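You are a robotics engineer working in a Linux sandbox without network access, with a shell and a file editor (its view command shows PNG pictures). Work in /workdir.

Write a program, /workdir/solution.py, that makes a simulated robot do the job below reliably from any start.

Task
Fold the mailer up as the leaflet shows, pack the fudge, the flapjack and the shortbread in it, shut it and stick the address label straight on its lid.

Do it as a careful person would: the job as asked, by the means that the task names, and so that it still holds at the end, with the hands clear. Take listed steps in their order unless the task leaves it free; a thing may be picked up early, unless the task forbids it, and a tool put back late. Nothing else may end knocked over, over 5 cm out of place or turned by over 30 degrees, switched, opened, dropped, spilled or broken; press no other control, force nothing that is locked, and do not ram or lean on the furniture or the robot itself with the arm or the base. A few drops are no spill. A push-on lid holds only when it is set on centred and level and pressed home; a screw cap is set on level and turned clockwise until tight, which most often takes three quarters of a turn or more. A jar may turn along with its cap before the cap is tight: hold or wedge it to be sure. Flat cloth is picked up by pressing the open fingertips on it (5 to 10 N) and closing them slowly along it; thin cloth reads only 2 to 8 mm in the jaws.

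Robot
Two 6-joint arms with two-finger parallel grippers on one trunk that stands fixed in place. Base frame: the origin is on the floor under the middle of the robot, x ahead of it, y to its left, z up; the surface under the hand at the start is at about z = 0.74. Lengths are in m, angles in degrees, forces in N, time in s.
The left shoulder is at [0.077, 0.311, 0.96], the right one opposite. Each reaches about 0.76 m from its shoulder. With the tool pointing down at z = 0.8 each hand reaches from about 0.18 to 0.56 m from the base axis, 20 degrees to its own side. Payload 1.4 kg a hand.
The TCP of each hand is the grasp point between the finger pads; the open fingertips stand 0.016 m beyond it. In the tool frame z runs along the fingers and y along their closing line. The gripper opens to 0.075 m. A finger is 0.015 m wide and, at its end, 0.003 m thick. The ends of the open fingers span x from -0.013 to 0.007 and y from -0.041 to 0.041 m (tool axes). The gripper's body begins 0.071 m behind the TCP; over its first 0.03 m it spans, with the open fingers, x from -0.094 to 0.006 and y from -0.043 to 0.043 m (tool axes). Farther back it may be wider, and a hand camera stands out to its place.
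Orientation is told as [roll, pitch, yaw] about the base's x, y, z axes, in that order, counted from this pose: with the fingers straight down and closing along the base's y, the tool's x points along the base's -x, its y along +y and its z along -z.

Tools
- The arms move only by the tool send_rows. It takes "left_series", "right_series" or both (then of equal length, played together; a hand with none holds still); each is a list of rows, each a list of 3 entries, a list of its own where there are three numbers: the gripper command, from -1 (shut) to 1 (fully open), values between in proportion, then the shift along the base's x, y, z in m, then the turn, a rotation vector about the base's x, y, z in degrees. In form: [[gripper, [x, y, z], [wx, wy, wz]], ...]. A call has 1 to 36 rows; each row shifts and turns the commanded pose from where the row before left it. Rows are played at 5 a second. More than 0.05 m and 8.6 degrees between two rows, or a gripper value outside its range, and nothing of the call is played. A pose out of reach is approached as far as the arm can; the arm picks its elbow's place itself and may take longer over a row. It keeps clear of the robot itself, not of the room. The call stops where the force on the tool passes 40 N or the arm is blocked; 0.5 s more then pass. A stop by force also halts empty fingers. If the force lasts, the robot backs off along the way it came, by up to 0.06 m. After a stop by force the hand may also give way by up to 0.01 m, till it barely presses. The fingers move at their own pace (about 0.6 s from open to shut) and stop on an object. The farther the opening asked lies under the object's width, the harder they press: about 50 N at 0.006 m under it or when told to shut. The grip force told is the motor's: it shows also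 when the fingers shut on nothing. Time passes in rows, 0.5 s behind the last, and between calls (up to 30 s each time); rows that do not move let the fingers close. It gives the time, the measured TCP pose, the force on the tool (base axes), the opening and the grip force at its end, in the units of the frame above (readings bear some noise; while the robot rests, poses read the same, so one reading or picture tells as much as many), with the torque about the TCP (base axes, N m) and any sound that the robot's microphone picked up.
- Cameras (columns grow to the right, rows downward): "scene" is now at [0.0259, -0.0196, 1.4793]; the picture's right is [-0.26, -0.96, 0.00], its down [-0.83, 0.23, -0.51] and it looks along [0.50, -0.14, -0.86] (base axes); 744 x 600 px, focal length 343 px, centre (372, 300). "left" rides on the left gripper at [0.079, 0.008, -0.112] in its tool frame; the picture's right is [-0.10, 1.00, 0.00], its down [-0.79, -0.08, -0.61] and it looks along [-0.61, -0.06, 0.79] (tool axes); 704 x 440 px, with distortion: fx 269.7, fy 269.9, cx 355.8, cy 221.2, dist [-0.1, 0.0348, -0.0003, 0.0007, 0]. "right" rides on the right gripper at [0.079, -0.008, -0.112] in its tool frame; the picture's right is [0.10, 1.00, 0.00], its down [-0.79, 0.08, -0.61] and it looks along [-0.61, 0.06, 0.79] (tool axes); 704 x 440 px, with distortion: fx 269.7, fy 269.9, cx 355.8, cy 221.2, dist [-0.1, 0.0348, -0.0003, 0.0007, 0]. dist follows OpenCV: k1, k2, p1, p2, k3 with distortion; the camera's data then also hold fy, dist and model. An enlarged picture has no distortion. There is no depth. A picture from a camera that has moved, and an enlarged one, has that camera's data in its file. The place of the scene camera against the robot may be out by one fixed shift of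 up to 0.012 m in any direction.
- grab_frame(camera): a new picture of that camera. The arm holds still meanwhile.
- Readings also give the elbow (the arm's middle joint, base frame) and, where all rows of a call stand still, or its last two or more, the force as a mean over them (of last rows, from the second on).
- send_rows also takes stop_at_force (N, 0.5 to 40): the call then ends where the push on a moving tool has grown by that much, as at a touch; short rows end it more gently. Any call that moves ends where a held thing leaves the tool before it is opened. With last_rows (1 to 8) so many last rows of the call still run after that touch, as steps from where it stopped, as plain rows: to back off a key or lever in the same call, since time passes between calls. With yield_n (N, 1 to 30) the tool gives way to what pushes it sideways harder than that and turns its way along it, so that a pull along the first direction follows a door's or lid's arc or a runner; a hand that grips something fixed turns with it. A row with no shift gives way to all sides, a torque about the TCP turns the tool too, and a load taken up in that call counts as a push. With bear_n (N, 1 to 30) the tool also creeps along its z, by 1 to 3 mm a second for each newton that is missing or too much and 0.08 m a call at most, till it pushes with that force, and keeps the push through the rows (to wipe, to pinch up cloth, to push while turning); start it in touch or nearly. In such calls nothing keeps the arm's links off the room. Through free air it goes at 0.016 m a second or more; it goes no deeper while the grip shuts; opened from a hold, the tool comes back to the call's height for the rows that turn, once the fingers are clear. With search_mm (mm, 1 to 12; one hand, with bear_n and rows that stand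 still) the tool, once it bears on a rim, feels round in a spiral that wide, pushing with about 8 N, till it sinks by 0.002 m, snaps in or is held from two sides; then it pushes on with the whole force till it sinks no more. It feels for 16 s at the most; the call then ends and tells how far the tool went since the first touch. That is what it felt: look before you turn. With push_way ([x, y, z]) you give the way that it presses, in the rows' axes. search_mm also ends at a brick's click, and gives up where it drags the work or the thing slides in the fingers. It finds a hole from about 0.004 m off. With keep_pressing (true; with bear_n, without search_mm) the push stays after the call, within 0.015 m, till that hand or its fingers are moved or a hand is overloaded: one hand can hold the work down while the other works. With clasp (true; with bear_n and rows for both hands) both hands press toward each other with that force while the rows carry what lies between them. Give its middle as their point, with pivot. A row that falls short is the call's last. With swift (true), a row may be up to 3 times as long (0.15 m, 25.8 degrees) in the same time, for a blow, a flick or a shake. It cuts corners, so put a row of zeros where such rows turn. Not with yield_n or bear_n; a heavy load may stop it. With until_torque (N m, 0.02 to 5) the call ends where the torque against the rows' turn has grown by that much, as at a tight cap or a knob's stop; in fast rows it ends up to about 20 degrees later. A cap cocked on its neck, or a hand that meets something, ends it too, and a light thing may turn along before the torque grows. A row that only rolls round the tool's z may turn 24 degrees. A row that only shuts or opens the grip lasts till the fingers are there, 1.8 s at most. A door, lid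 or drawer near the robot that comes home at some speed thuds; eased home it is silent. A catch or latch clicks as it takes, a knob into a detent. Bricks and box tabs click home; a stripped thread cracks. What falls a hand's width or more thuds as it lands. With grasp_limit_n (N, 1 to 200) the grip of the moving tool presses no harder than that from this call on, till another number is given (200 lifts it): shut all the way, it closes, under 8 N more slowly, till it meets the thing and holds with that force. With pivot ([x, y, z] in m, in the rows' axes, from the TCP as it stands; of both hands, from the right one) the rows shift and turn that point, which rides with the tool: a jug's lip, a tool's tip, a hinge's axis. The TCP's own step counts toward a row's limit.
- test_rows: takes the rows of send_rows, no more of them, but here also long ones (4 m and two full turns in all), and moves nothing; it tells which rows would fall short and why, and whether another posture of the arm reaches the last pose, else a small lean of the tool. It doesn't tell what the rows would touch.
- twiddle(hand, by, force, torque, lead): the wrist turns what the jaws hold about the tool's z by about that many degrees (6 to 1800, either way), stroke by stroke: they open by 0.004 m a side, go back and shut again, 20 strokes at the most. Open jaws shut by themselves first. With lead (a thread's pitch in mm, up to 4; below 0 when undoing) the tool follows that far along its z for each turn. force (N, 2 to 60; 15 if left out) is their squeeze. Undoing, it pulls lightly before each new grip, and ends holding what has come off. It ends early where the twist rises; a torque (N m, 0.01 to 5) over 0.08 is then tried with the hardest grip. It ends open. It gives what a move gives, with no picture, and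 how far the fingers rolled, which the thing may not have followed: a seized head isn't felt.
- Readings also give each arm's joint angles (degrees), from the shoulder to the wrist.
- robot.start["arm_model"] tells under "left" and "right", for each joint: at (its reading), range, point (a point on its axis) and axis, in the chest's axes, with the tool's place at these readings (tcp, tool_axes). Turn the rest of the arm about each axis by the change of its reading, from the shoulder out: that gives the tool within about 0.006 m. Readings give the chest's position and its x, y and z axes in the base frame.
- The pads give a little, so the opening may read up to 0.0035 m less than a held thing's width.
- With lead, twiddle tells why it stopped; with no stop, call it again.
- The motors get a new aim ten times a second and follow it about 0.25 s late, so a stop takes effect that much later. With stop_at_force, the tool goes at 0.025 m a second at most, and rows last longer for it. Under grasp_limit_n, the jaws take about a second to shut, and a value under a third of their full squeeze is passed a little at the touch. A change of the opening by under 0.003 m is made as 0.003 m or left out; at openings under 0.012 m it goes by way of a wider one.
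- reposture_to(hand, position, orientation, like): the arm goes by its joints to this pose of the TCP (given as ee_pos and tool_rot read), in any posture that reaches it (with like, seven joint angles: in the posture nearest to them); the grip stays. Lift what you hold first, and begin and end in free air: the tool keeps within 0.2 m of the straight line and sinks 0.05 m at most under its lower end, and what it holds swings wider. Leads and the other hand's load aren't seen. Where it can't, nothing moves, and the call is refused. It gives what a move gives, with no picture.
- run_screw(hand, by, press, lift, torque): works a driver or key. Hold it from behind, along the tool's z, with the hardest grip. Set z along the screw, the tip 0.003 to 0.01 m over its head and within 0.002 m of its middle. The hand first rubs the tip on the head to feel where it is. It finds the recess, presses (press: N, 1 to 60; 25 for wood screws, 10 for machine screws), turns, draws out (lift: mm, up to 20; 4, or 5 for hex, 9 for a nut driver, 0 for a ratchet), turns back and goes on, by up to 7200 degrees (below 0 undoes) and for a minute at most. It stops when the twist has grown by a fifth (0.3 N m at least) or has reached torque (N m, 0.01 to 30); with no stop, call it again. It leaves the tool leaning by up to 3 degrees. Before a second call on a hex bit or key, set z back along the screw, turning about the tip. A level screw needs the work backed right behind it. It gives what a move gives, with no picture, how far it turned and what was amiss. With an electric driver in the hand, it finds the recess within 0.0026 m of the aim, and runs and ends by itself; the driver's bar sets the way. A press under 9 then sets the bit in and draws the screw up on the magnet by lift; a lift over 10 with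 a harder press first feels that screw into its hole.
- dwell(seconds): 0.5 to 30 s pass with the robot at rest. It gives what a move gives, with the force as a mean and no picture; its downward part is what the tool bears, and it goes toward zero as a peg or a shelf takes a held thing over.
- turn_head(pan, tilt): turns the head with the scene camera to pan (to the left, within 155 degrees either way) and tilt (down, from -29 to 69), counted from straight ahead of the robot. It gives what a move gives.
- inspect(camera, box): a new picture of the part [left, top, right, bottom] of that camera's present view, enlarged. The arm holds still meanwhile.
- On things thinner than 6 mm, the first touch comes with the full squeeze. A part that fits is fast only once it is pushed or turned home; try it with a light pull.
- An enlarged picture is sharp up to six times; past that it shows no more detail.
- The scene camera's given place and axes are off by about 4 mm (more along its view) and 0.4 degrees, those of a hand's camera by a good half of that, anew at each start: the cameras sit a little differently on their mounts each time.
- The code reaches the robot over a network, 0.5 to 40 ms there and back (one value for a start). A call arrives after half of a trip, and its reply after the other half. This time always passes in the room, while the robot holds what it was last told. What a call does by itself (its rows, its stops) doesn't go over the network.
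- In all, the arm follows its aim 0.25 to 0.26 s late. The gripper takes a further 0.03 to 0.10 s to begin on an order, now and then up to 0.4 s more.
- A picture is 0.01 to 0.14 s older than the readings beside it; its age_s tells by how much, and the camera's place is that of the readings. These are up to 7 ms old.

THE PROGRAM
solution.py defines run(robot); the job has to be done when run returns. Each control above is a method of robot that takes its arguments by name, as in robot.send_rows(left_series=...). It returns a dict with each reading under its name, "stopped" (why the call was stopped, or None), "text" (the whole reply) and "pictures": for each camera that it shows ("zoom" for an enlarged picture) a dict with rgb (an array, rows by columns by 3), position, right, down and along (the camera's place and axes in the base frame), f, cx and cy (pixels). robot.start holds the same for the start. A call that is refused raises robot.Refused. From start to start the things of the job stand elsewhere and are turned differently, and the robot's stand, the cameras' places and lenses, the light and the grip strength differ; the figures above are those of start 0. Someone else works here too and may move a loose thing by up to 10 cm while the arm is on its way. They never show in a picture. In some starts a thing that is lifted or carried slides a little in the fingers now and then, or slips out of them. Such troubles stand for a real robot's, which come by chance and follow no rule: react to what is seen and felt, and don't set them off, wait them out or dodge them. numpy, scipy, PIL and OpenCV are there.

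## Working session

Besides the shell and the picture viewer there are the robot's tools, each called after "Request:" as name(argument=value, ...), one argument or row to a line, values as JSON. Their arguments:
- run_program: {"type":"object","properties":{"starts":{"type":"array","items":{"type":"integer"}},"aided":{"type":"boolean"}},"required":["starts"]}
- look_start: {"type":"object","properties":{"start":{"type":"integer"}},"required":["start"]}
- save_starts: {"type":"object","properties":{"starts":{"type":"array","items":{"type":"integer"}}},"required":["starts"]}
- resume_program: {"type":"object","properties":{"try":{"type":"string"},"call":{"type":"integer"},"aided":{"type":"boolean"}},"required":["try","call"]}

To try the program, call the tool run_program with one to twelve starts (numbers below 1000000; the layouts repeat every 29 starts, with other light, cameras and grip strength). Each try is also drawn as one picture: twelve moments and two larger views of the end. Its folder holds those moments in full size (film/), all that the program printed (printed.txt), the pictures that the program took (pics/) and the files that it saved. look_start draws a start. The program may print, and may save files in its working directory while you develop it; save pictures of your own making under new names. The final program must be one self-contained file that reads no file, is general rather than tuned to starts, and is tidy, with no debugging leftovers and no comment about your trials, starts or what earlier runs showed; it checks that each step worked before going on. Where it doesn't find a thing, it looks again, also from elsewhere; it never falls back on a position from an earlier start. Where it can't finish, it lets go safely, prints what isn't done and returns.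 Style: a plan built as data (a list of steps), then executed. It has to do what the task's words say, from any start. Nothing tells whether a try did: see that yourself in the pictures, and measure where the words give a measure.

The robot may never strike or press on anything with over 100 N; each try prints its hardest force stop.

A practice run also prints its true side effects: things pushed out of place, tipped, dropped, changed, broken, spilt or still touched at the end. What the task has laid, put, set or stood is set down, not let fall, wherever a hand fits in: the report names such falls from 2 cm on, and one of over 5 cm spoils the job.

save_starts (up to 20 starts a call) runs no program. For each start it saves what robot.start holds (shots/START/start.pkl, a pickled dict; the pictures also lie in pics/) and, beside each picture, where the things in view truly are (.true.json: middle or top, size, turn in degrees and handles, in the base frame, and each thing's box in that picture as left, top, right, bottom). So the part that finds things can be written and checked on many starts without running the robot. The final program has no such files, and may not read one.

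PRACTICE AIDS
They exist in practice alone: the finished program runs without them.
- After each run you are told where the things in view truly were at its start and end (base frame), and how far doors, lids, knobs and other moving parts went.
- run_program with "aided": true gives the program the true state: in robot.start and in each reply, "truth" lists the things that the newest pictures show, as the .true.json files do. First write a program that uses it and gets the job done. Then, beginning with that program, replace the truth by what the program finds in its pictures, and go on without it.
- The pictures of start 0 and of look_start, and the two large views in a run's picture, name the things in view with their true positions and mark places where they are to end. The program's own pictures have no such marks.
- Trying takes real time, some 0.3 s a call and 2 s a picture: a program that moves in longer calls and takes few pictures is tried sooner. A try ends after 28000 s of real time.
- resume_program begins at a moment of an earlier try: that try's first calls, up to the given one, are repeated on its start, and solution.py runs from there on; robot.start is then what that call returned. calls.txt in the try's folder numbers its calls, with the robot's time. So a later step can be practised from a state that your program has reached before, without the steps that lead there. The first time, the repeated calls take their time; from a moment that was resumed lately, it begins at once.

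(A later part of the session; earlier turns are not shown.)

```bash
cd /workdir && grep -n "def " src/d_job.py; ls runs/099_start16/ runs/099_start16/pics | head -80
```

```text
15:def finger(hand, width):
21:    def survey(self):
33:    def recover(self):
47:    def locate_sweet(self, name):
50:    def locate_label(self):
54:    def front_pinch(self, hand, x, lean, tilt, width, press=17, jaws=None, push=0):
60:    def best_pinch(self, frame):
62:        def merit(style):
69:    def nudge(self):
73:        def cost(by):
89:    def work_lane(self):
93:    def hover_over_front(self):
107:    def tip_front(self, style, dip):
111:        def pinch(*how, **more):
135:    def raise_front(self):
147:    def draw_in(self):
153:        def ease(style):
165:    def wall_pinch(self, hand, x, z, lean, width, gap=0):
170:    def grip_front(self, hand, x, z, lean):
172:        def pinch(*how):
185:    def release_front(self, hand):
194:    def hold_front(self, hand, lean=32):
201:    def free_front(self):
206:    def let_go(self, hand, back):
212:    def slide(self, hand, **place):
221:    def nearer_hand(y):
224:    def fold_back(self):
233:        def swing(up, wall, across, along):
257:    def set_back(self):
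262:        def bend(wall, kink=0, force=0):
287:    def fold_ears(self, hand):
301:    def fold_ear(self, hand, wall):
306:        def push(angle, off=5, force=0):
321:    def draw_back_up(self, hand):
332:    def over_side(hand, x, z, lean, width=0, inward=0, down=0, finger=-1):
339:    def roll_side(self, hand):
344:        def tip(*how):
347:        def astride(z, width, inward, down, lean, x=101):
350:        def braced(force):
377:    def latch(self, hand):
379:        def astride(z, width, inward, down):
399:    def seat_side(self, hand):
411:    def bring_to_sweets(self):
418:    def astride_sweet(self, sweet):
428:    def draw_near(self, sweet):
437:    def gaps_beside(self, name, sweet):
446:    def turn_away(self, grip, side):
455:    def hover_over_sweet(self, name):
475:    def pick(self, name):
493:    def holds_sweet(self):
497:    def check_held(self, name):
501:    def packed(self, name):
504:    def pack(self, name, x):
527:    def spread(self):
538:    def leave_box(self):
544:    def bring_to_hands(self):
549:    def fold_flap(self, hand='right'):
554:        def hold(angle, lid=0, width=0, force=0):
571:    def wing_grip(self, hand, angle, lid=0, width=0):
577:    def leave_wing(self, hand):
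584:    def lid_point(self, panel, reach, lid, flap=0):
589:    def bracket(point, tilt, width, ahead, down, finger=1):
593:    def tuck_wings(self):
595:        def both(*steps):
598:        def bear(lid, down=0):
624:    def pin_mailer(self, hand, x):
636:    def unpin_mailer(self, hand):
640:    def lift_lid(self):
642:        def under(lid, flap, by):
654:    def bracketed(self):
661:    def tuck_flap(self):
665:        def fold(lid, flap, ahead=0, down=0, reach=42):
668:        def press(lid, tilt, width, down):
710:    def label_grip(y, z, pitch, slant, width=0):
715:    def peel_label(self):
743:    def on_label(x, y, down=0, along=0):
747:    def label_on_lid(self):
754:    def label_in_jaws(self):
762:    def stick_label(self):
769:        def hold(rise, width=0, back=0):
789:    def rub_label(self):
835:def attempt(job, what, step, *details):
847:def run(robot):
runs/099_start16/:
calls.txt
film
film.png
log.txt
pics
printed.txt
solution.py
state_00.pkl
state_01.pkl
state_02.pkl
state_03.pkl
state_04.pkl
state_05.pkl
state_06.pkl
state_07.pkl
state_08.pkl
state_09.pkl
state_10.pkl
state_11.pkl
state_12.pkl

runs/099_start16/pics:
000_left.json
000_left.png
000_right.json
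000_right.png
000_scene.json
000_scene.png
005_scene.json
005_scene.png
006_zoom.json
006_zoom.png
008_left.json
008_left.png
009_right.json
009_right.png
012_left.json
012_left.png
013_right.json
013_right.png
015_left.json
015_left.png
016_right.json
016_right.png
019_left.json
019_left.png
020_right.json
020_right.png
022_left.json
022_left.png
023_right.json
023_right.png
026_scene.json
026_scene.png
027_zoom.json
027_zoom.png
028_scene.json
028_scene.png
029_zoom.json
029_zoom.png
030_scene.json
030_scene.png
031_zoom.json
031_zoom.png
032_scene.json
032_scene.png
033_zoom.json
033_zoom.png
035_scene.json
035_scene.png
036_zoom.json
036_zoom.png
043_scene.json
043_scene.png
044_zoom.json
044_zoom.png
050_scene.json
050_scene.png
051_zoom.json
```

```bash
cd /workdir && sed -n 1,410p src/d_job.py
```

```text
# ---------------------------------------------------------------- the job
WORK_X = 368
WALL = 68.7
LID, FLAP = 131, 249.4
LID_TOP, LABEL_X = 70, 20
ENTRY = 110                 # the flap's angle as its edge passes the front wall
DROOP = 33                  # the label's slope as it is brought over the lid
CARRY = 42                  # the fingers' height with a sweet, just clear of the other sweets
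LID_GUESSES = [dict(lid=lid, flap=flap) for lid, flap in ((90., 88.), (75., 90.), (70., 55.), (58., 60.), (46., 66.), (35., 52.))]
FRONT_GUESSES = [dict(front=angle) for angle in (0., 18., 33., 48.)]
SOLE = V(.7, 0, 18.5)       # on the level of the fingers' lowest corner, under the middle of a sweet that is held at 30 degrees


def finger(hand, width):
    """The tip of the finger that faces the lid, when the hand stands over the front wall with its camera outward."""
    return V(-2, -SIDE[hand] * (width / 2 + 1.5), 16)


class Job(Rig):
    def survey(self):
        """Finds the mailer, learns the arms' errors on it, and notes what stands round it."""
        self.park()
        self.take(self.robot.turn_head(pan=0, tilt=60))
        self.find_blank(ez=10, wx=.4, wy=.4)
        self.calibrate()
        self.stand_aside(*SIDE)
        sweets, label = [self.locate_sweet(name) for name in TINTS], self.locate_label()
        self.blocks = [Block(sweet.middle, sweet.way, size) for sweet in sweets for size in (V(120, 88, BOARD), SWEET + BOARD * Z)]
        self.blocks.append(Block(label.middle + 38 * label.way, label.way, FEEDER))
        self.park()

    def recover(self):
        """Lets go of everything, and finds out how the mailer lies."""
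        for hand in list(self.grips):
            with suppress(Trouble):
                self.release_front(hand)
        if self.holds_sweet():
            with suppress(Trouble):
                self.move({'left': [self.now('left', SOLE).moved((CARD - self.now('left', SOLE).point[2]) * Z)]}, step=10, stop_at_force=15)
        self.withdraw()
        if self.rolled:
            self.look()
        elif self.blocks:
            self.look([{}] + FRONT_GUESSES + [dict(front=65.)], front=6, back=8, bearL=10, bearR=10)

    def locate_sweet(self, name):
        return self.search(name, 'left', lambda view, centre, radius: find_sweet(view, name, centre, radius, TABLE + BOARD), V(440, 270), 360)

    def locate_label(self):
        return self.search('label', 'right', lambda view, centre, radius: find_label(view, centre, radius, TABLE + FEEDER[2]), V(410, -400), 280)

    # ------------------------------------------------------------ the front and back walls
    def front_pinch(self, hand, x, lean, tilt, width, press=17, jaws=None, push=0):
        """One fingertip in the front crease, with the jaws that wide; the other may push on the wall's edge."""
        s = SIDE[hand]
        R = spin(X, -tilt) @ spin(Y, s * lean) @ axes(-Z, s * X)
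        return Aim(V(s * x, FRONT + 1.5, CARD), R, jaws or width, finger(hand, width) + 7 * X, V(0, push, -press))

    def best_pinch(self, frame):
        """The hand, the place along the front wall and the lean that pinch it best; and their merit, which is ease less lean."""
        def merit(style):
            aims = [self.front_pinch(*style, -3, OPEN).moved(-6 * Y), self.front_pinch(*style, -2, OPEN, 0).moved(70 * Z), self.front_pinch(*style, 38, 64)]
            return min(self.ease(style[0], aims, frame), 10) - style[2] / 5

        style = max(((hand, x, lean) for lean in (0, 10, 22) for x in (40, -40, 70, -70) for hand in SIDE), key=merit)
        return style, merit(style)

    def nudge(self):
        """Brings the front wall into easier reach: pushes the flat mailer off by its edge, or drags it under two fingertips."""
        points, yaw = self.outline(), self.box['yaw']

        def cost(by):
            x, y, _ = self.frame.origin + self.frame.R @ by
            return max(0, 10 - self.room(points, x, y, yaw)) - self.best_pinch(frame_at(x, y, yaw))[1] + norm(by) / 20

        by = min([far * V(aside, 1, 0) for far in (25, 40, 60) for aside in (0, .3, -.3)] + [V(-30, 0, 0), V(30, 0, 0), V(0, -30, 0)], key=cost)
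        hand = 'left' if self.box['y'] > 0 else 'right'
        if by[1] > 0:
            on, by, press = Aim(V(0, -142, 0), spin(X, -24) @ axes(-Z, -Y), OPEN), by + 10 * Y, 4
        else:
            on, by, press = Aim(V(SIDE[hand] * 30, -20, CARD), spin(Y, SIDE[hand] * 25) @ axes(-Z, SIDE[hand] * X), OPEN, TIP + 7 * X), 2 * by, 7
        pull = press * (.7 * unit(by) - Z)
        self.move({hand: [on.moved(V(0, 60, 150)), on.moved(V(0, 10, 70)), on.moved(15 * Z)]})
        self.move({hand: [on, on._replace(force=-press * Z), on._replace(force=pull), on.moved(by, force=pull)]}, step=10, rest=1)
        self.move({hand: [on.moved(by, force=-press * Z), on.moved(by), on.moved(by + 90 * Z)]})
        self.park(hand)

    def work_lane(self):
        """The y at which the flat mailer can be drawn near and swung up."""
        return self.lane(WORK_X, -70, [(243 * s, y, z) for s in (1, -1) for y, z in ((-120, 0), (-90, 0), (70, 0), (95, 50))] + [(-258, -10, 16)])

    def hover_over_front(self):
        """Brings a hand over the front wall of the flat mailer. Gives how it is to pinch it."""
        for wanted in (5, 2, 0, -1, -2, -3):
            share = self.find_blank()
            expected, (style, merit) = self.frame, self.best_pinch(self.frame)
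            if merit < wanted:
                self.nudge()
                continue
            self.move({style[0]: [self.front_pinch(*style, -2, OPEN, 0).moved(up * Z) for up in (100, 55)]}, rest=1)
            if self.look() > .8 * share and norm(self.frame.origin - expected.origin) < 8 and self.frame.R[0] @ expected.R[0] > cos(4):
                return style
            self.park(style[0])
        raise Trouble('no hand has got over the front wall')

    def tip_front(self, style, dip):
        """Pinches the front wall from its crease to its edge, with the outer finger dipped, and tips it up by one stroke."""
        hand, front = style[0], self.box['front']

        def pinch(*how, **more):
            return self.front_pinch(*style, *how, **more)

        self.forget_trim(hand)
        most = next((tilt for tilt in (50, 46, 42) if self.ease(hand, [pinch(tilt, 64)]) > 2), 38)
        self.move({hand: [pinch(-2, OPEN, 0).moved(14 * Z)]})
        self.settle(hand)
        self.move({hand: [pinch(-dip, OPEN, press) for press in (0, 9, 13, 17)]}, step=7, rest=1)
        if front < 10:              # a flat crease is given time to yield
            push, stages = 3, ((12, 3, 6), (17, 3, 6), (23, 3, 6), (30, 2, 4), (most, 0, 1))
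        else:
            push, stages = 0, ((most, 0, 1),)
        self.move({hand: [pinch(-dip, WALL * cos(front) + 1, 17, 44, push)]}, rest=5, grasp_limit_n=14)
        span = self.arm[hand].width
        for tilt, push, rest in stages:
            self.move({hand: [pinch(tilt, span, 17, 44, push)]}, turn=4.5, rest=rest)
            if front < 28 and self.arm[hand].width < 52:
                break
        else:
            self.box['front'] = .7 * front + .45 * most - 2
        back, span = .7 * tilt, self.arm[hand].width
        opening = [pinch(back, width, 9) for width in np.linspace(span + 5, OPEN, 4)]
        self.move({hand: [pinch(back, span, 12, 44), *opening, pinch(back / 3, OPEN, 3), pinch(-2, OPEN, 0).moved(55 * Z)]}, rest=1)

    def raise_front(self):
        """Tips the front wall up till it can be taken by its faces."""
        style = self.hover_over_front()
        for dip in (3, 3, 2.5, 3.5, 3, 2, 4, 3, 3):
            self.look_down(style[0], [{}] + FRONT_GUESSES, front=6)
            if self.box['front'] > 38:
                break
            self.tip_front(style, dip if self.box['front'] < 10 else 2)
        self.move({style[0]: [self.aim(style[0]).moved(50 * Z)]})
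        if self.box['front'] < 34:
            raise Trouble('the front wall does not come up')

    def draw_in(self):
        """Draws the mailer by its front wall to the working place, and squares it there."""
        if self.box['front'] < 34:
            self.raise_front()
        y = self.work_lane()

        def ease(style):
            aims = [self.wall_pinch(*style, OPEN, 5), self.wall_pinch(*style, 0), self.wall_pinch(*style, OPEN, 5).moved(70 * Z)]
            return min(self.ease(style[0], aims), self.ease(style[0], aims, frame_at(WORK_X, y)))

        styles = [(hand, x, 10, lean) for hand in (self.nearer_hand(y), *SIDE) for lean in (25, 35, 45) for x in (70, 40, -40, -70)]
        style = max(styles, key=lambda style: min(ease(style), 3))
        self.park(OTHER[style[0]])
        self.grip_front(*style)
        self.slide(style[0], x=WORK_X, y=y, yaw=-90)
        if style != styles[0]:
            self.free_front()

    def wall_pinch(self, hand, x, z, lean, width, gap=0):
        """Fingers astride the upright front wall, with the one inside at a gap from it."""
        s = SIDE[hand]
        return Aim(V(s * x, FRONT + 3 + gap, z), spin(X, -3) @ spin(Y, s * lean) @ axes(-Z, s * X), width, finger(hand, max(width, CARD)))

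    def grip_front(self, hand, x, z, lean):
        """Sets one fingertip in the front crease and closes the other on the wall, which stands it upright."""
        def pinch(*how):
            return self.wall_pinch(hand, x, z, lean, *how)

        wide = 30 if self.rolled else OPEN
        self.forget_trim(hand)
        self.move({hand: [pinch(wide, 5).moved((130 - z) * Z), pinch(wide, 5).moved((80 - z) * Z)]})
        self.move({hand: [pinch(wide, 5)] + [pinch(width) for width in np.arange(wide - 12, 8, -7)] + [pinch(0)]}, step=25, rest=2, grasp_limit_n=200)
        self.box['front'] = 93.
        self.attach(hand, 'front')
        self.box['front'] = 90.
        self.check_card('the front wall', hand)
        self.move({hand: [self.carry(hand)]})

    def release_front(self, hand):
        """Opens the outer finger only, so that the wall springs back without moving the mailer, and lifts the hand."""
        inner = self.aim(hand).about(finger(hand, CARD))._replace(force=np.zeros(3))
        self.box['front'] = (46., 84., 89.)[len(self.rolled)]
        del self.grips[hand]
        widths = np.arange(13, 30 if self.rolled else OPEN, 8)
        self.move({hand: [inner.moved(min(width / 8, 5) * Y, width=width, at=finger(hand, width)) for width in widths]}, rest=1)
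        self.move({hand: [self.aim(hand).moved(V(SIDE[hand] * 20, 0, 105 - inner.point[2]))]})

    def hold_front(self, hand, lean=32):
        """Has that hand hold the front wall, unless it does so firmly already."""
        if hand not in self.grips or self.arm[hand].squeeze < 25:
            self.free_front()
            self.look(front=5, back=10, lid=3)
            self.grip_front(hand, *((50, 40, 40) if self.rolled else (70, 10, lean)))

    def free_front(self):
        for hand in list(self.grips):
            self.release_front(hand)
        self.park()

    def let_go(self, hand, back):
        """Opens the jaws and draws them off along the fingers."""
        free = self.aim(hand)._replace(width=30, force=np.zeros(3))
        self.move({hand: [free]}, rest=1)
        self.move({hand: [free.moved(-back * free.R[:, 2])]})

    def slide(self, hand, **place):
        """Draws the mailer over the table by the wall in that hand."""
        start, end = (V(box['x'], box['y'], box['yaw']) for box in (self.box, dict(self.box, **place)))
        path = [self.carry(hand, x=x, y=y, yaw=yaw).moved(8 * Z) for x, y, yaw in (start, self.waypoint(start, end), end)]
        self.move({hand: path + [self.carry(hand, **place)]}, step=25, turn=4, rest=1)
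        self.box.update(place)
        self.shift((self.now(hand).point - self.aim(hand).point) * V(1, 1, 0))

    @staticmethod
    def nearer_hand(y):
        return 'left' if y > 8 else 'right'

    def fold_back(self):
        """Pins the back wall to the table, and swings the base over it by the front wall."""
        hand = next(iter(self.grips), self.nearer_hand(self.box['y']))
        other, s = OTHER[hand], SIDE[hand]
        if self.box['back'] > 45:
            return
        self.hold_front(hand, 25)
        self.slide(hand, x=308, yaw=-90)

        def swing(up, wall, across, along):
            force = across * V(0, sin(up), cos(up)) + along * V(0, cos(up), -sin(up))
            return self.carry(hand, pitch=-up, front=wall - up).moved(2 * BACK * V(0, 1 - cos(up), sin(up)), force=force)

        pin = Aim(V(-s * 70, BACK + 56, CARD), spin(X, -12) @ spin(Y, -s * 25) @ axes(-Z, -s * X))
        self.move({other: [pin.moved(V(-s * 25, -10, 80)), pin.moved(15 * Z)]})
        self.move({other: [pin, pin._replace(force=-14 * Z)]}, step=8, rest=1)
        self.move({hand: [swing(up, 90 + up / 8, 2 + up / 30, 1) for up in (15, 30, 45, 60, 75, 93)]}, step=20, rest=1)
        self.insist(hand, Y, slacken=False)
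        self.move({hand: [swing(93, 101, self.aim(hand).force[1], 12)]}, rest=1)
        self.insist(hand, Y, most=4, slacken=False)
        across = self.aim(hand).force[1] - 12 * cos(93)
        self.move({other: [pin, pin.moved(V(-s * 20, 10, 30)), pin.moved(V(-s * 120, 10, 130))]})
        self.move({hand: [swing(up, 102, across, along) for up, along in ((102, 10), (115, 7), (128, 5), (140, 5))]}, step=20, rest=1)
        self.wait(10)
        back = (125, 2.5, 3), (105, 1.5, 3), (85, 0, 2), (60, 0, 0), (40, 0, 0), (20, 0, 0), (6, 0, 0)
        self.move({hand: [swing(up, 90 + up / 12, across, along) for up, across, along in back]}, step=20, rest=1)
        self.box['back'] = 65.
        self.slide(hand, x=WORK_X + 7)
        self.park(other)
        self.look([dict(back=back) for back in (65., 45., 20.)], back=6, lid=3, front=3, bearL=5, bearR=5)
        if self.box['back'] < 45:
            raise Trouble('the back wall has not stayed up')

    def set_back(self):
        """Bends the back wall nearly flat onto the base by its ear, so that it stays upright afterwards."""
        hand, other, s, ear = 'left', 'right', -1, 'bearL'
        grip = Aim(V(s * 130, BACK + 44, CARD / 2), axes(V(-s * cos(55), -sin(55), 0), Y))

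        def bend(wall, kink=0, force=0):
            return self.on(ear, grip, back=wall, **{ear: -kink}).about(TIP - 20 * Z)._replace(force=-force * Z)

        self.hold_front(other)
        self.slide(other, x=WORK_X + 7, y=self.lane(WORK_X + 7, self.box['y'], [(s * 268, y, 42) for y in (-20, 10, 40)]), yaw=-90)
        astride = bend(self.box['back'] + 7, -self.box[ear])._replace(width=40)
        self.move({hand: [astride.moved(V(s * 90, 0, 70)), astride.moved(-45 * astride.R[:, 2])]})
        self.settle(hand)
        self.move({hand: [astride, astride._replace(width=0)]}, step=15, rest=1, grasp_limit_n=200)
        self.check_card('the back ear', hand)
        self.release_front(other)
        self.park(other)
        arc = (80, 0, 4), (100, 0, 6), (120, 0, 8), (138, 14, 12), (147, 34, 16), (155, 54, 19)
        self.move({hand: [bend(*each) for each in arc]}, turn=5, rest=1)
        self.wait(12)
        self.move({hand: [bend(wall, kink, force / 2) for wall, kink, force in arc[-2:1:-1]] + [bend(105), bend(90)]}, turn=5, rest=1)
        self.let_go(hand, 60)
        self.move({hand: [self.aim(hand).moved(V(s * 90, -20, 40))]})
        self.park()
        self.box.update(front=42., **{ear: -20.})
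        self.look([dict(back=back) for back in (90., 75.)], back=6, lid=3, front=8, bearL=8, bearR=8)
        if self.box['back'] < 78:
            raise Trouble('the back wall does not stand upright')

    # ------------------------------------------------------------ the side walls
    def fold_ears(self, hand):
        """Brings that side of the mailer where the hand has room, and turns its two ears in."""
        s, side, other = SIDE[hand], 'LR'[SIDE[hand] > 0], OTHER[hand]
        self.hold_front(other)
        reach = [(s * x, y, z) for x, z in ((256, 16), (322, 60)) for y in (-40, 0, 30)]
        self.slide(other, x=380, y=self.lane(380, 0 if s > 0 else self.box['y'], reach), yaw=-90)
        self.look(back=5, lid=3, **{'bear' + side: 10})
        self.fold_ear(hand, 'back')
        if s < 0:
            self.draw_back_up(hand)
        self.fold_ear(hand, 'front')
        self.park(hand)
        self.look(back=5, lid=3, **{'bear' + side: 10, 'fear' + side: 10})

    def fold_ear(self, hand, wall):
        """Pushes an ear well past square with the shut fingers."""
        s = SIDE[hand]
        name = wall[0] + 'ear' + 'LR'[s > 0]

        def push(angle, off=5, force=0):
            face = self.on(name, Aim(V(s * 140, (BACK + 32) * (1 if wall == 'back' else -1), -off), np.eye(3), force=force * Z), **{name: angle})
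            if wall == 'front':
                return face._replace(R=spin(Y, s * 38) @ axes(-Z, s * X))
            return face._replace(R=spin(Z, -s * .4 * angle) @ spin(Y, s * 42) @ axes(-Z, -Y))

        first = int(min(self.box[name], 0))
        start = push(first, 22)
        self.move({hand: [start.moved(V(s * 70, 0, 90)), start.moved(V(s * 30, 0, 30)), start]})
        self.move({hand: [push(angle, force=.5 + angle / 100) for angle in np.linspace(first, 144 if wall == 'back' else 134, 13)]}, rest=1)
        self.wait(4)
        self.move({hand: [push(angle, off) for angle, off in ((130, 5), (110, 8), (90, 14), (80, 24))]})
        self.move({hand: [self.aim(hand).moved(V(s * 50, -30 * (wall == 'back'), 70))]})
        self.box[name] = 80.

    def draw_back_up(self, hand):
        """Draws the back wall upright by its folded ear."""
        grip = Aim(V(SIDE[hand] * 97, BACK + 31, 33), axes(V(0, -cos(46), -sin(46)), Z))
        astride = self.on('back', grip, back=78).moved(SIDE[hand] * 4 * X, width=42)
        self.move({hand: [astride.moved(-70 * astride.R[:, 2]), astride]})
        self.move({hand: [self.on('back', grip, back=78)]}, rest=2, grasp_limit_n=200)
        self.move({hand: [self.on('back', grip, back=angle) for angle in (84, 96)]}, turn=4, rest=2)
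        self.move({hand: [self.on('back', grip, back=88)]})
        self.let_go(hand, 70)

    @staticmethod
    def over_side(hand, x, z, lean, width=0, inward=0, down=0, finger=-1):
        """The hand across its side wall, with the inner (-1) or outer (1) fingertip that far out and up."""
        s = SIDE[hand]
        R = spin(X, 15) @ spin(Y, s * lean) @ axes(-Z, -Y)
        at = V(-2, np.sign(R[0, 1]) * s * finger * (width / 2 + 1.5 * (finger < 0)), 16)
        return Aim(V(s * x, -20, z), R, width, at, V(-s * inward, 0, -down))

    def roll_side(self, hand):
        """Lifts a side wall and rolls it over the ears, with one finger on each of its halves."""
        s, side, other = SIDE[hand], 'LR'[SIDE[hand] > 0], OTHER[hand]
        halves = [name + side for name in ('outer', 'top', 'inner')]

        def tip(*how):
            return self.over_side(hand, *how)

        def astride(z, width, inward, down, lean, x=101):
            return self.over_side(hand, x, z, lean, width, inward, down, 1)

        def braced(force):
            return [self.carry(other)._replace(force=s * force * X)]

        if hand in self.rolled:
            return
        self.hold_front(other)
        if self.box[halves[0]]:
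            self.look([dict(zip(halves, angles)) for angles in ((0., 0., 0.), (25., 25., 15.), (45., 48., 45.))], **dict.fromkeys(halves, 10))
        flat = self.box[halves[0]] < 25
        self.box.update(dict.fromkeys(halves, 45.))
        if flat:
            self.move({other: [self.carry(other, roll=-s * 10).moved((98 * sin(10) + 2) * Z)], hand: [tip(262, 110, 28)]})
            self.move({hand: [tip(259, 24, 28), tip(240, 17, 34), tip(225, 16, 42)]}, step=20)
            self.move({hand: [tip(217, 52, 48)], other: [self.carry(other)]}, step=15)
            path = [tip(185, 80, 48, 20, 1, -1), tip(140, 98, 40, 50, 2.5, -.5), tip(92, 108, 25, 70, 4, 0), tip(68, 100, 18, 70, 5, 3)]
        else:
            self.move({hand: [astride(z, OPEN, 0, 0, 55, 195) for z in (110, 32)]})
            path = [astride(32, OPEN, 1, 0, 55, 140), astride(40, OPEN, 3, 0, 50, 106), astride(52, OPEN, 4, 3, 30, 106)]
        self.move({hand: path + [tip(52, 84, 14, 66, 5, 6), tip(50, 68, 12, 62, 4, 7)], other: braced(2)}, step=12, rest=1)
        self.move({hand: [astride(54, 46, 8, 8, 8), astride(42, 40, 8, 10, 3)], other: braced(4)}, step=6, rest=1)
        self.move({hand: [astride(28, 34, 8, 10, 2), astride(16, 32, 8, 7, 2)]}, step=6, rest=1)
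        self.latch(hand)
        self.rolled.append(hand)
        self.box.update(dict.fromkeys(halves + ['fear' + side, 'bear' + side], 90.), back=89.)
        self.move({hand: [self.aim(hand)._replace(width=22)]}, rest=2, grasp_limit_n=200)
        self.let_go(hand, 80)

    def latch(self, hand):
        """Squeezes the rolled wall, and slides down it with a light grip, which draws its tabs into the slots."""
        def astride(z, width, inward, down):
            return self.over_side(hand, 101, z, 0, width, inward, down, 1)

        shut, clicks = astride(18, 9, 0, 0)._replace(width=0), self.clicks
        for grip in (13, 17, 10, 13):
            self.insist(hand, -Z, 4, 6, False)
            self.move({hand: [astride(16, 20, 6, 3), shut], OTHER[hand]: [self.carry(OTHER[hand])]}, step=6, rest=4, grasp_limit_n=200)
            if self.arm[hand].width < 7:
                raise Trouble('the side wall is not in the jaws')
            if self.arm[hand].width < 11:
                self.move({hand: [shut]}, rest=3, grasp_limit_n=grip)
                for force in (10, 18, 24, 30):
                    if self.clicks < clicks + 2 and self.now(hand).point[2] > 8:
                        self.move({hand: [shut._replace(force=-force * Z)]}, rest=2)
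                self.move({hand: [shut.moved((self.now(hand).point - shut.point) * Z, force=-3 * Z)]}, rest=1)
            if self.clicks > clicks:
                return
            self.move({hand: [astride(16, 26, 6, 3)]}, rest=2, grasp_limit_n=200)
        raise Trouble('the tabs have not clicked into their slots')

    def seat_side(self, hand):
        """Presses a side wall home by its ridge."""
        s = SIDE[hand]
        ridge = Aim(V(s * 93, -12, 71), spin(Y, s * 10) @ axes(-Z, s * X), 40)
        self.move({hand: [ridge.moved(V(s * 10, -10, 28)), ridge.moved(12 * Z)]})
        self.move({hand: [ridge._replace(force=-force * Z) for force in (0, 7, 14, 20)]}, step=8, rest=3)
        self.move({hand: [ridge, ridge.moved(V(s * 10, -10, 40))]})
        self.park(hand)
        if self.clicks < 2 * len(self.rolled):
            raise Trouble('one tab has not clicked into its slot')

    # ------------------------------------------------------------ packing
```

```bash
cd /workdir && sed -n 410,853p src/d_job.py
```

```text
    # ------------------------------------------------------------ packing
    def bring_to_sweets(self):
        self.hold_front('left')
        nearest = min(block.middle[1] for block in self.blocks[:-1])
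        self.slide('left', x=380, y=self.lane(380, np.clip(nearest - 280, -60, 40)), yaw=-90)
        self.free_front()
        self.look(back=2, lid=8, flap=5)

    def astride_sweet(self, sweet):
        """An aim astride a sweet that leans along it, as it must to fit in the mailer later; None if it is out of reach."""
        way = sweet.way * np.sign(sweet.way[1])
        for lean in (0, 4, -4, 8, -8):
            for end in (1, -1):
                R = spin(way, -lean) @ axes(-Z * cos(30) - end * way * sin(30), end * way)
                aim = self.frame.into(Aim(sweet.middle, R, 72, SOLE))
                if self.ease('left', [aim.moved(-20 * Z), aim.moved(75 * Z)]) > 1.5:
                    return aim

    def draw_near(self, sweet):
        """Hooks a sweet that lies too far off and draws it toward the robot."""
        out = unit(cross(sweet.way, Z) * np.sign(sweet.way[1]))
        hook = self.frame.into(Aim(sweet.middle + 38 * out, axes(out * sin(42) - Z * cos(42), -out), 0, TIP + 7 * X))
        by = -80 * out @ self.frame.R
        self.move({'left': [hook.moved(by + 90 * Z), hook.moved(30 * Z)]})
        self.settle('left')
        self.move({'left': [hook, hook.moved(by), hook.moved(by * .85 + 25 * Z), hook.moved(by + 110 * Z)]}, step=12)

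    def gaps_beside(self, name, sweet):
        """The room that the other sweets leave at the two long sides of this one, each toward that side."""
        view = self.zoom(sweet.middle, 150)
        others = [find_sweet(view, other, sweet.middle, 150, TABLE + BOARD) for other in TINTS if other != name]
        blocks = [Block(other.middle, other.way, SWEET) for other in others if other]
        sides = cross(sweet.way, Z), cross(Z, sweet.way)
        edge = sweet.middle * V(1, 1, 0) + np.outer((-12, 12), sweet.way)
        return sorted(((clearance(edge + SWEET[1] / 2 * side, blocks), side @ self.frame.R) for side in sides), key=lambda gap: gap[0])

    def turn_away(self, grip, side):
        """Pushes a sweet by one corner, so that it turns away from another that lies too close on that side."""
        along = cross(side, Z) * np.sign(cross(side, Z) @ grip.R[:, 2])
        start = grip.moved(19 * side - 62 * along, width=0)
        self.move({'left': [start.moved(60 * Z), start.moved(25 * Z)]}, rest=2)
        self.settle('left')
        self.move({'left': [start, start.moved(36 * along)]}, step=8, rest=1)
        self.move({'left': [start.moved(25 * along), start.moved(25 * along + 70 * Z)]})

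    def hover_over_sweet(self, name):
        """Brings the left hand over a sweet. Gives an aim astride it at which the fingers miss the other sweets."""
        hand = 'left'
        for _ in range(5):
            expected = self.locate_sweet(name)
            grip, ((gap, side), (other_gap, _)) = self.astride_sweet(expected), self.gaps_beside(name, expected)
            if not grip:
                self.draw_near(expected)
            elif gap < 7:
                self.turn_away(grip, side)
            else:
                self.move({hand: [grip.moved(90 * Z), grip.moved(34 * Z - 30 * grip.R[:, 2])]}, rest=1)
                sweet = find_sweet(self.hand_view(hand), name, expected.middle, 170, TABLE + BOARD)
                grip = sweet and norm(sweet.middle - expected.middle) < 15 and abs(sweet.way @ expected.way) > cos(10) and self.astride_sweet(sweet)
                if grip:
                    near, far = (min((room - 3) / 2, 12) for room in (gap, other_gap))
                    return grip.moved((near - far) / 2 * side, width=SWEET[1] + near + far)
            self.stand_aside(hand)
        raise Trouble(f'the hand has not got over the {name}')

    def pick(self, name):
        """Takes a sweet by its long sides. Gives how high above its foot the fingers hold it."""
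        hand, grip = 'left', self.hover_over_sweet(name)
        self.move({hand: [grip.moved(22 * Z)]})
        self.settle(hand)
        self.move({hand: [grip, grip.moved(-22 * Z)]}, step=10, rest=1)
        floor = self.now(hand).point[2]
        if floor > BOARD + 9:
            raise Trouble(f'the fingers have not got past the {name}')
        grip = grip.moved((floor + 5 - grip.point[2]) * Z)
        self.move({hand: [grip.moved(4 * Z), grip]})
        self.move({hand: [grip._replace(width=0)]}, rest=3, grasp_limit_n=12)
        height = self.now(hand).point[2] - floor
        self.check_held(name)
        self.move({hand: [grip.moved((CARRY - grip.point[2]) * Z, width=0)]})
        self.check_held(name)
        return height

    def holds_sweet(self):
        arm = self.arm['left']
        return not arm.aim.width and abs(arm.width - SWEET[1]) < 7 and arm.squeeze > 3

    def check_held(self, name):
        if not self.holds_sweet() or self.arm['left'].squeeze < 9:
            raise Trouble(f'the {name} is not firmly in the jaws')

    def packed(self, name):
        return share_inside(self.zoom(self.frame.origin, 190), name, self.frame) > .3

    def pack(self, name, x):
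        """Lays a sweet in the mailer, that far from its middle. The last one goes between the others, which the fingers cannot pass."""
        hand = 'left'
        self.stand_aside(hand)
        if self.packed(name):
            return
        height = self.pick(name)
        inside = Aim(V(x, 3, CARD + height if x else CARD + SWEET[2] + 3), axes(V(0, sin(30), -cos(30)), -Y), 0, SOLE)
        beside = max((inside._replace(point=V(-225, y, CARRY)) for y in range(-20, 70, 10)), key=lambda aim: min(self.ease(hand, [aim]), 8))
        self.move({hand: [beside]})
        self.check_held(name)
        self.look(lid=8)
        low, high, over = (inside._replace(point=point) for point in (V(-195, 0, CARRY + 12), V(-160, -8, 94), V(x, -5, 98)))
        self.move({hand: [low, high, over, over, inside.moved(25 * Z)]}, step=45)
        if self.holds_sweet():
            self.settle(hand)
            self.move({hand: [inside.moved(-2 * Z)]}, step=10, rest=1)
            self.move({hand: [inside._replace(width=55)]}, rest=2)
            self.move({hand: [inside.moved(25 * Z, width=55)]}, step=12)
        self.leave_box()
        if not self.packed(name):
            raise Trouble(f'the {name} is not in the mailer')

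    def spread(self):
        """Parts the first two sweets with the opening jaws."""
        hand = 'left'
        inside = Aim(V(0, 13, CARD + 3), axes(V(0, sin(38), -cos(38)), -Y), 0, TIP + 7 * X)
        self.move({hand: [inside.moved(V(-150, -40, 110)), inside.moved(V(0, -20, 100)), inside.moved(28 * Z)]}, rest=1)
        self.settle(hand)
        self.move({hand: [inside]}, step=10, rest=1, grasp_limit_n=200)
        self.move({hand: [inside._replace(width=width) for width in (12, 22, 32, 40, 46)]}, rest=1)
        self.move({hand: [inside.moved(25 * Z, width=42)]}, step=12)
        self.leave_box()

    def leave_box(self):
        now = self.aim('left')
        above = now.moved(V(0, -15, 105 - now.point[2]))
        self.move({'left': [above, above.moved(V(-170, -20, 20))]})

    # ------------------------------------------------------------ shutting
    def bring_to_hands(self):
        self.hold_front('right')
        self.slide('right', x=450, y=self.lane(450, -25), yaw=-90)
        self.free_front()

    def fold_flap(self, hand='right'):
        """Takes the tuck flap by its faces and tips it past square, bearing down on the lid so that the mailer stays put."""
        self.look(lid=8, flap=5)
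        s, upright = SIDE[hand], 90 - self.box['back']

        def hold(angle, lid=0, width=0, force=0):
            grip = Aim(V(s * 22, FLAP + 44, CARD / 2), axes(V(-s * sin(33), -cos(33), 0), s * X), width)
            return self.on('flap', grip, lid=upright + lid, flap=angle)._replace(force=-force * Z)

        astride = hold(16, self.box['lid'] - upright, 50).moved(12 * Y)
        self.move({hand: [astride.moved(V(s * 70, -50, 70)), astride.moved(-45 * astride.R[:, 2])]})
        self.settle(hand)
        self.move({hand: [astride, astride.moved(-6 * Y, width=28), hold(12, 4)]}, step=12, rest=2, grasp_limit_n=200)
        self.check_card('the tuck flap', hand)
        self.move({hand: [hold(35, 0, 0, 3), hold(60, -3, 0, 5), hold(80, -6, 0, 5), hold(98, -10, 0, 5)]}, turn=5, rest=1)
        self.wait(6)
        self.move({hand: [hold(78, -4, 0, 3), hold(56), hold(56, 0, 24), hold(56, 0, 24)]})
        free = self.aim(hand)
        self.move({hand: [free.moved(-35 * free.R[:, 2]), free.moved(V(s * 120, -40, 50))]})
        self.box.update(lid=upright + 2, flap=53.)
        self.park()

    def wing_grip(self, hand, angle, lid=0, width=0):
        s = SIDE[hand]
        wing = 'wing' + 'LR'[s > 0]
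        aim = Aim(V(s * 127, LID + 78, CARD / 2), axes(V(-s * cos(37), -sin(37), 0), -Y), width, force=angle / 60 * Z * (width == 0))
        return self.on(wing, aim, **{wing: angle, 'lid': 90 - self.box['back'] + lid})

    def leave_wing(self, hand):
        s, free = SIDE[hand], self.aim(hand)._replace(width=13, force=np.zeros(3))
        clear = free.moved(-34 * free.R[:, 2] + s * 3 * X)
        self.move({hand: [free]}, rest=2)
        self.move({hand: [clear]}, step=15)
        self.move({hand: [clear.moved(V(s * 90, 10, 60), R=spin(Z, s * 45) @ spin(X, -30) @ clear.R)]})

    def lid_point(self, panel, reach, lid, flap=0):
        """A point on the outside of the lid or its flap, that far beyond the crease between them."""
        return self.on(panel, Aim(V(8, FLAP + reach, 0), np.eye(3)), lid=lid, flap=flap).point

    @staticmethod
    def bracket(point, tilt, width, ahead, down, finger=1):
        """The right hand with its front (1) or back (-1) fingertip at that point."""
        return Aim(point, spin(X, tilt) @ spin(Y, 20) @ axes(-Z, X), width, V(-2, finger * width / 2, 18), V(0, ahead, -down))

    def tuck_wings(self):
        """Turns both wings in at once, so that the mailer itself is not turned, and leads the lid down till they are inside."""
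        def both(*steps):
            return {hand: [self.wing_grip(hand, *step) for step in steps] for hand in SIDE}

        def bear(lid, down=0):
            return self.bracket(self.lid_point('flap', 12, lid, 52 + 2 * down), 0, 30, 0, down)

        self.look(lid=8, flap=12)
        astride = both((8, self.box['lid'] + self.box['back'] - 90, 44))
        self.move({hand: [aim.moved(-back * aim.R[:, 2]) for back in (90, 50)] for hand, (aim,) in astride.items()})
        self.settle(*SIDE)
        self.move({hand: [aim, aim._replace(width=0)] for hand, (aim,) in astride.items()}, step=15, rest=2, grasp_limit_n=200)
        self.check_card('a wing', *SIDE)
        self.move(both((25,), (45,), (65,), (80,), (93,)), turn=5, rest=1)
        self.move(both((93, 12), (92, 24), (91, 33)), step=6, turn=4, rest=1)
        self.box.update(wingL=89., wingR=89., lid=31.)
        self.leave_wing('right')
        self.look(lid=4, flap=8)
        above = bear(self.box['lid'])
        self.move({'right': [above.moved(V(150, -20, 50)), above.moved(V(0, -10, 40)), above.moved(12 * Z)]})
        self.settle('right')
        self.move({'right': [above, bear(32, 2.5)]}, step=6, rest=1)
        self.leave_wing('left')
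        for each in (35, 4), (42, 4), (50, 3):
            self.move({'right': [bear(*each)]}, step=5, rest=1)
        self.insist('right', -Z, 3, 4)
        self.wait(3)
        self.move({'right': [bear(40), bear(36).moved(25 * Z), bear(36).moved(V(150, -20, 50))]}, step=25)
        self.box['lid'] = 36.

    def pin_mailer(self, hand, x):
        """Bears on the ridge of that hand's side wall, that far from the middle, so that the mailer does not slide."""
        s = SIDE[hand]
        for more in (0, -3, 4):
            ridge = Aim(V(s * (x + more), -5, 72), spin(Y, s * 27) @ axes(-Z, -Y))
            self.move({hand: [ridge.moved(V(s * 50, 0, 60)), ridge.moved(V(s * 4, 0, 14))]})
            self.settle(hand)
            self.move({hand: [ridge._replace(force=-force * Z) for force in (0, 7, 14)]}, step=8, rest=1)
            if self.now(hand).point[2] > 67.5:
                return
        raise Trouble('the fingers slip off the ridge')

    def unpin_mailer(self, hand):
        off = self.aim(hand)._replace(force=np.zeros(3))
        self.move({hand: [off, off.moved(V(SIDE[hand] * 15, 0, 20)), off.moved(V(SIDE[hand] * 90, 0, 70))]})

    def lift_lid(self):
        """Lifts a lid that has come down with its flap outside, by a fingertip under that flap."""
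        def under(lid, flap, by):
            return self.label_grip(0, 0, 30, 35).moved(self.lid_point('flap', 62, lid, flap) + V(25, *by))

        lid, flap = self.box['lid'], self.box['flap']
        self.move({'right': [under(lid, flap, (-25, 60)), under(lid, flap, (-22, -30))]})
        self.move({'right': [under(lid, flap, (18, -30))]}, step=12)
        self.move({'right': [under(angle, 48, (20, -10))._replace(force=2 * Z) for angle in np.linspace(lid, 42, 5)]}, step=10, rest=1)
        self.wait(4)
        self.move({'right': [under(52, 50, (20, -25)), under(52, 50, (-40, -25)), under(52, 50, (-40, 50))]}, step=15)
        self.park('right')
        self.box['lid'] = 46.

    def bracketed(self):
        """The lid's and the flap's angle, by where the right hand's two fingertips lie on them."""
        front, back = (self.now('right', V(-2, side * self.arm['right'].width / 2, 18)).point - V(0, BACK, LID_TOP) for side in (1, -1))
        lid = atan(-back[1], back[2])
        flap = front + 1.5 * Y - (FLAP - LID) * V(0, -sin(lid), cos(lid))
        return lid, atan(-flap[1], flap[2]) % 360 - lid

    def tuck_flap(self):
        """Folds the flap with one fingertip, and with the other on the lid lowers the flap's edge behind the front wall."""
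        hand = 'right'

        def fold(lid, flap, ahead=0, down=0, reach=42):
            return self.bracket(self.lid_point('flap', reach, lid, flap), max(lid - 46, -3), 60, ahead, down)

        def press(lid, tilt, width, down):
            return self.bracket(self.lid_point('lid', -58, lid), tilt, width, 0, down, -1)

        self.look(LID_GUESSES[2:], lid=6, flap=8)
        self.pin_mailer('left', 91.5)
        if self.box['lid'] > 57:
            self.lift_lid()
            self.look(LID_GUESSES[2:], lid=6, flap=8)
        lid, flap = self.box['lid'] - 2, self.box['flap'] + 3
        above = fold(lid, flap)
        self.move({hand: [above.moved(45 * Z), above.moved(14 * Z)]})
        self.settle(hand)
        self.move({hand: [above]}, step=6)
        for each in ((lid + 50) / 2, 68, 0, 2), (49, 82, 1.2, 2.5), (51, 96, 2.6, 2.8), (52, 106, 3.3, 2.8):
            self.move({hand: [fold(*each)]}, step=5, rest=1)
        goal, ahead, down = 52, 3.3, 2.8
        for _ in range(14):         # folded less the flap lands on the wall, and folded more it wedges in the jaws
            lid, flap = self.bracketed()
            if lid > 63:
                break
            if flap > 106 or goal > 60:
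                down = down + 1 if goal > lid + 3 else max(down, 3.5)
                ahead -= 1.2 if goal == 52 else .4
                goal = min(goal + 5, 69)
            ahead = np.clip(ahead + np.clip((ENTRY - flap) / 5, -1.5, 1), -1, 8)
            self.move({hand: [fold(goal, ENTRY, ahead, min(down, 9))]}, step=5, rest=1)
        if lid < 61:
            raise Trouble('the flap does not go in behind the front wall')
        for each in (69, 16, 68, 4), (73, 9, 75, 5), (80, 3, 75, 7):
            self.move({hand: [press(*each)]}, step=5, turn=4, rest=1)
        self.unpin_mailer('left')
        self.move({hand: [press(92, 0, 75, 10)]}, step=5, turn=4, rest=1)
        self.wait(10)
        light = self.aim(hand)._replace(force=np.zeros(3))
        self.move({hand: [light, light.moved(70 * Z)]}, step=15)
        self.park()
        if self.look(LID_GUESSES, lid=4, flap=4) < .6 or self.box['lid'] < 86 or self.box['flap'] < 80:
            raise Trouble('the lid has not stayed shut')
        self.box.update(lid=91., flap=88.)

    # ------------------------------------------------------------ the label
    @staticmethod
    def label_grip(y, z, pitch, slant, width=0):
        """An aim for the tip of the right hand's lower finger, in the frame of a label that lies level."""
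        R = spin(X, -pitch) @ axes(V(-sin(slant), cos(slant), 0), -X)
        return Aim(V(0, y, z), R, width, V(-2, -np.sign(R[2, 1]) * width / 2, 16))

    def peel_label(self):
        """Pinches the label's overhang and peels it off the feeder. Gives the slant at which the fingers hold it."""
        hand, top = 'right', FEEDER[2]
        self.stand_aside(hand)
        label = self.locate_label()
        for _ in range(3):
            feeder = frame_at(*label.middle[:2], atan(label.way[1], label.way[0]) - 90)
            style = max(((45, 15), (45, 10), (55, 15), (45, 20), (58, 20), (45, 5), (58, 27)), key=lambda style: min(5, self.ease(
                hand, [self.label_grip(y, top + z, *style, 36) for y, z in ((-68, -17), (-70, 40), (-30, 0), (-12, 70))], feeder)))
            self.move({hand: [self.label_grip(-70, top + z, *style, 36) for z in (70, 20)]}, feeder, rest=1)
            expected, label = label, find_label(self.hand_view(hand), label.middle, 170, TABLE + top)
            if not label:
                raise Trouble('the label is not ahead of the hand')
            if norm(label.middle - expected.middle) < 12 and label.way @ expected.way > cos(8):
                break
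            self.move({hand: [self.label_grip(-70, top + 70, *style, 36)]}, feeder)
        feeder = frame_at(*label.middle[:2], atan(label.way[1], label.way[0]) - 90)
        self.move({hand: [self.label_grip(-68, top - 17, *style, 36)]}, feeder)
        self.settle(hand)
        self.move({hand: [self.label_grip(-32, top - 17, *style, 36)]}, feeder, step=12, rest=1)
        self.settle(hand)
        self.move({hand: [self.label_grip(-30, top, *style, 36)]}, feeder, step=6, rest=1)
        self.move({hand: [self.label_grip(-30, top, *style, width) for width in (30, 24, 18, 12, 0)]}, feeder, rest=2, grasp_limit_n=200)
        self.move({hand: [self.label_grip(y, top + z, *style) for y, z in ((-22, 22), (-12, 48), (-12, 70))]}, feeder, step=6, rest=1)
        self.move({hand: [self.label_grip(-12, top + 100, *style)]}, feeder)
        return style[1]

    @staticmethod
    def on_label(x, y, down=0, along=0):
        """The left hand's shut fingertips on the lid, that far from the label's middle."""
        return Aim(V(LABEL_X + x, y, LID_TOP), spin(X, 12) @ spin(Y, -45) @ axes(-Z, -Y), force=V(0, along, -down))

    def label_on_lid(self):
        """The label as it lies on the lid, in the mailer's frame; None if it is not there."""
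        self.look(lid=2)
        middle = self.frame.out(self.on_label(0, 0)).point
        label = find_label(self.zoom(middle, 130), middle, 110, middle[2])
        return label and label._replace(middle=(label.middle - self.frame.origin) @ self.frame.R, way=label.way @ self.frame.R)

    def label_in_jaws(self):
        """How far the held label lies aside of the fingertip, and by how much it is turned."""
        tip = self.arm['right'].now().point
        line = hanging_label(self.zoom(tip, 130), tip, self.frame.R, DROOP)
        if not line and self.arm['right'].width < .15:
            raise Trouble('the label is not in the jaws')
        return line or (0, 0)

    def stick_label(self):
        """Lays the label on the lid from its far end on, and pins it while the fingers slide out."""
        if self.label_on_lid():
            return
        slant, pin = self.peel_label(), self.on_label(-12, 30)
        free, aside, turned = 68, 0, 0

        def hold(rise, width=0, back=0):
            aim = self.label_grip(45 - np.sqrt(free ** 2 - min(rise, free * sin(DROOP)) ** 2) - back, LID_TOP + rise, 30, slant, width)
            return aim._replace(point=spin(Z, -turned) @ aim.point + (LABEL_X - aside) * X, R=spin(Z, -turned) @ aim.R)

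        self.look(lid=2)
        self.move({'right': [hold(100), hold(60)]}, rest=1)
        aside, turned = self.label_in_jaws()
        self.move({'right': [hold(54)]})
        self.settle('right')
        self.move({'right': [hold(rise) for rise in (free * sin(DROOP), 28, 18, 6)]}, step=6, rest=1)
        self.move({'left': [pin.moved(V(-108, 0, 110)), pin.moved(40 * Z), pin.moved(12 * Z)]})
        self.move({'left': [pin, pin._replace(force=-5 * Z)]}, step=6, rest=2)
        self.move({'right': [hold(6, 20)]}, rest=2)
        self.move({'right': [hold(6, 20, 45)]}, step=6, rest=1)
        self.move({'right': [hold(6, 20, 45).moved(V(60, -10, 70))], 'left': [pin._replace(force=-5 * Z)]})
        self.move({'left': [pin, pin.moved(70 * Z)]}, step=15)
        self.park()
        if not self.label_on_lid():
            raise Trouble('the label is not on the lid')

    def rub_label(self):
        """Rubs the label down in three strokes, while the other hand keeps the mailer in place."""
        label = self.label_on_lid()
        aside, ahead = np.clip(label.middle[:2] - V(LABEL_X, 0), -12, 12) if label else (0, 0)
        self.pin_mailer('right', 88)
        self.move({'left': [self.on_label(-120, 38).moved(110 * Z), self.on_label(0, 38).moved(40 * Z)]})
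        for x in (0, -20, 20):
            stroke = [self.on_label(aside + x, ahead + y, *push) for y, *push in ((38, 0), (38, 5), (38, 5), (34, 5, -2), (-40, 5, -2), (-40, 5), (-40, 0))]
            self.move({'left': [stroke[0].moved(12 * Z)]})
            self.move({'left': stroke + [stroke[-1].moved(14 * Z)]}, step=10)
        self.move({'left': [self.aim('left').moved(V(-40, 0, 60))]})
        self.unpin_mailer('right')
        self.park()
        label = self.label_on_lid()
        if not label:
            raise Trouble('the label is not on the lid')
        print(f'The label lies {abs(atan(*label.way[:2])):.1f} degrees off straight.')


PLAN = (
    ('find the mailer and the things round it', Job.survey),
    ('raise the front wall', Job.raise_front),
    ('draw the mailer near', Job.draw_in),
    ('raise the back wall', Job.fold_back),
    ('crease the back wall', Job.set_back),
    ('turn in the left ears', Job.fold_ears, 'left'),
    ('roll in the left wall', Job.roll_side, 'left'),
    ('press the left wall home', Job.seat_side, 'left'),
    ('turn in the right ears', Job.fold_ears, 'right'),
    ('roll in the right wall', Job.roll_side, 'right'),
    ('press the right wall home', Job.seat_side, 'right'),
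    ('bring the mailer to the sweets', Job.bring_to_sweets),
    ('pack the fudge', Job.pack, 'fudge', 35),
    ('pack the flapjack', Job.pack, 'flapjack', -35),
    ('make room between them', Job.spread),
    ('pack the shortbread', Job.pack, 'shortbread', 0),
    ('bring the mailer between the hands', Job.bring_to_hands),
    ('fold the tuck flap', Job.fold_flap),
    ('tuck in the wings', Job.tuck_wings),
    ('tuck in the flap and shut the lid', Job.tuck_flap),
    ('stick the label on', Job.stick_label),
    ('rub the label down', Job.rub_label),
)
TRIES = 4


def attempt(job, what, step, *details):
    """Carries out a step; after trouble the hands let go and it is begun anew."""
    for _ in range(TRIES):
        try:
            step(job, *details)
            return True
        except (Trouble, job.robot.Refused) as trouble:
            print(f'Trying to {what}: {trouble}.')
            job.recover()
    return False


def run(robot):
    job = Job(robot)
    for k, step in enumerate(PLAN):
        if not attempt(job, *step):
            print('Not done:', '; '.join(what for what, *_ in PLAN[k:]))
            return
    print('The mailer is folded, packed, shut and labelled.')
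```

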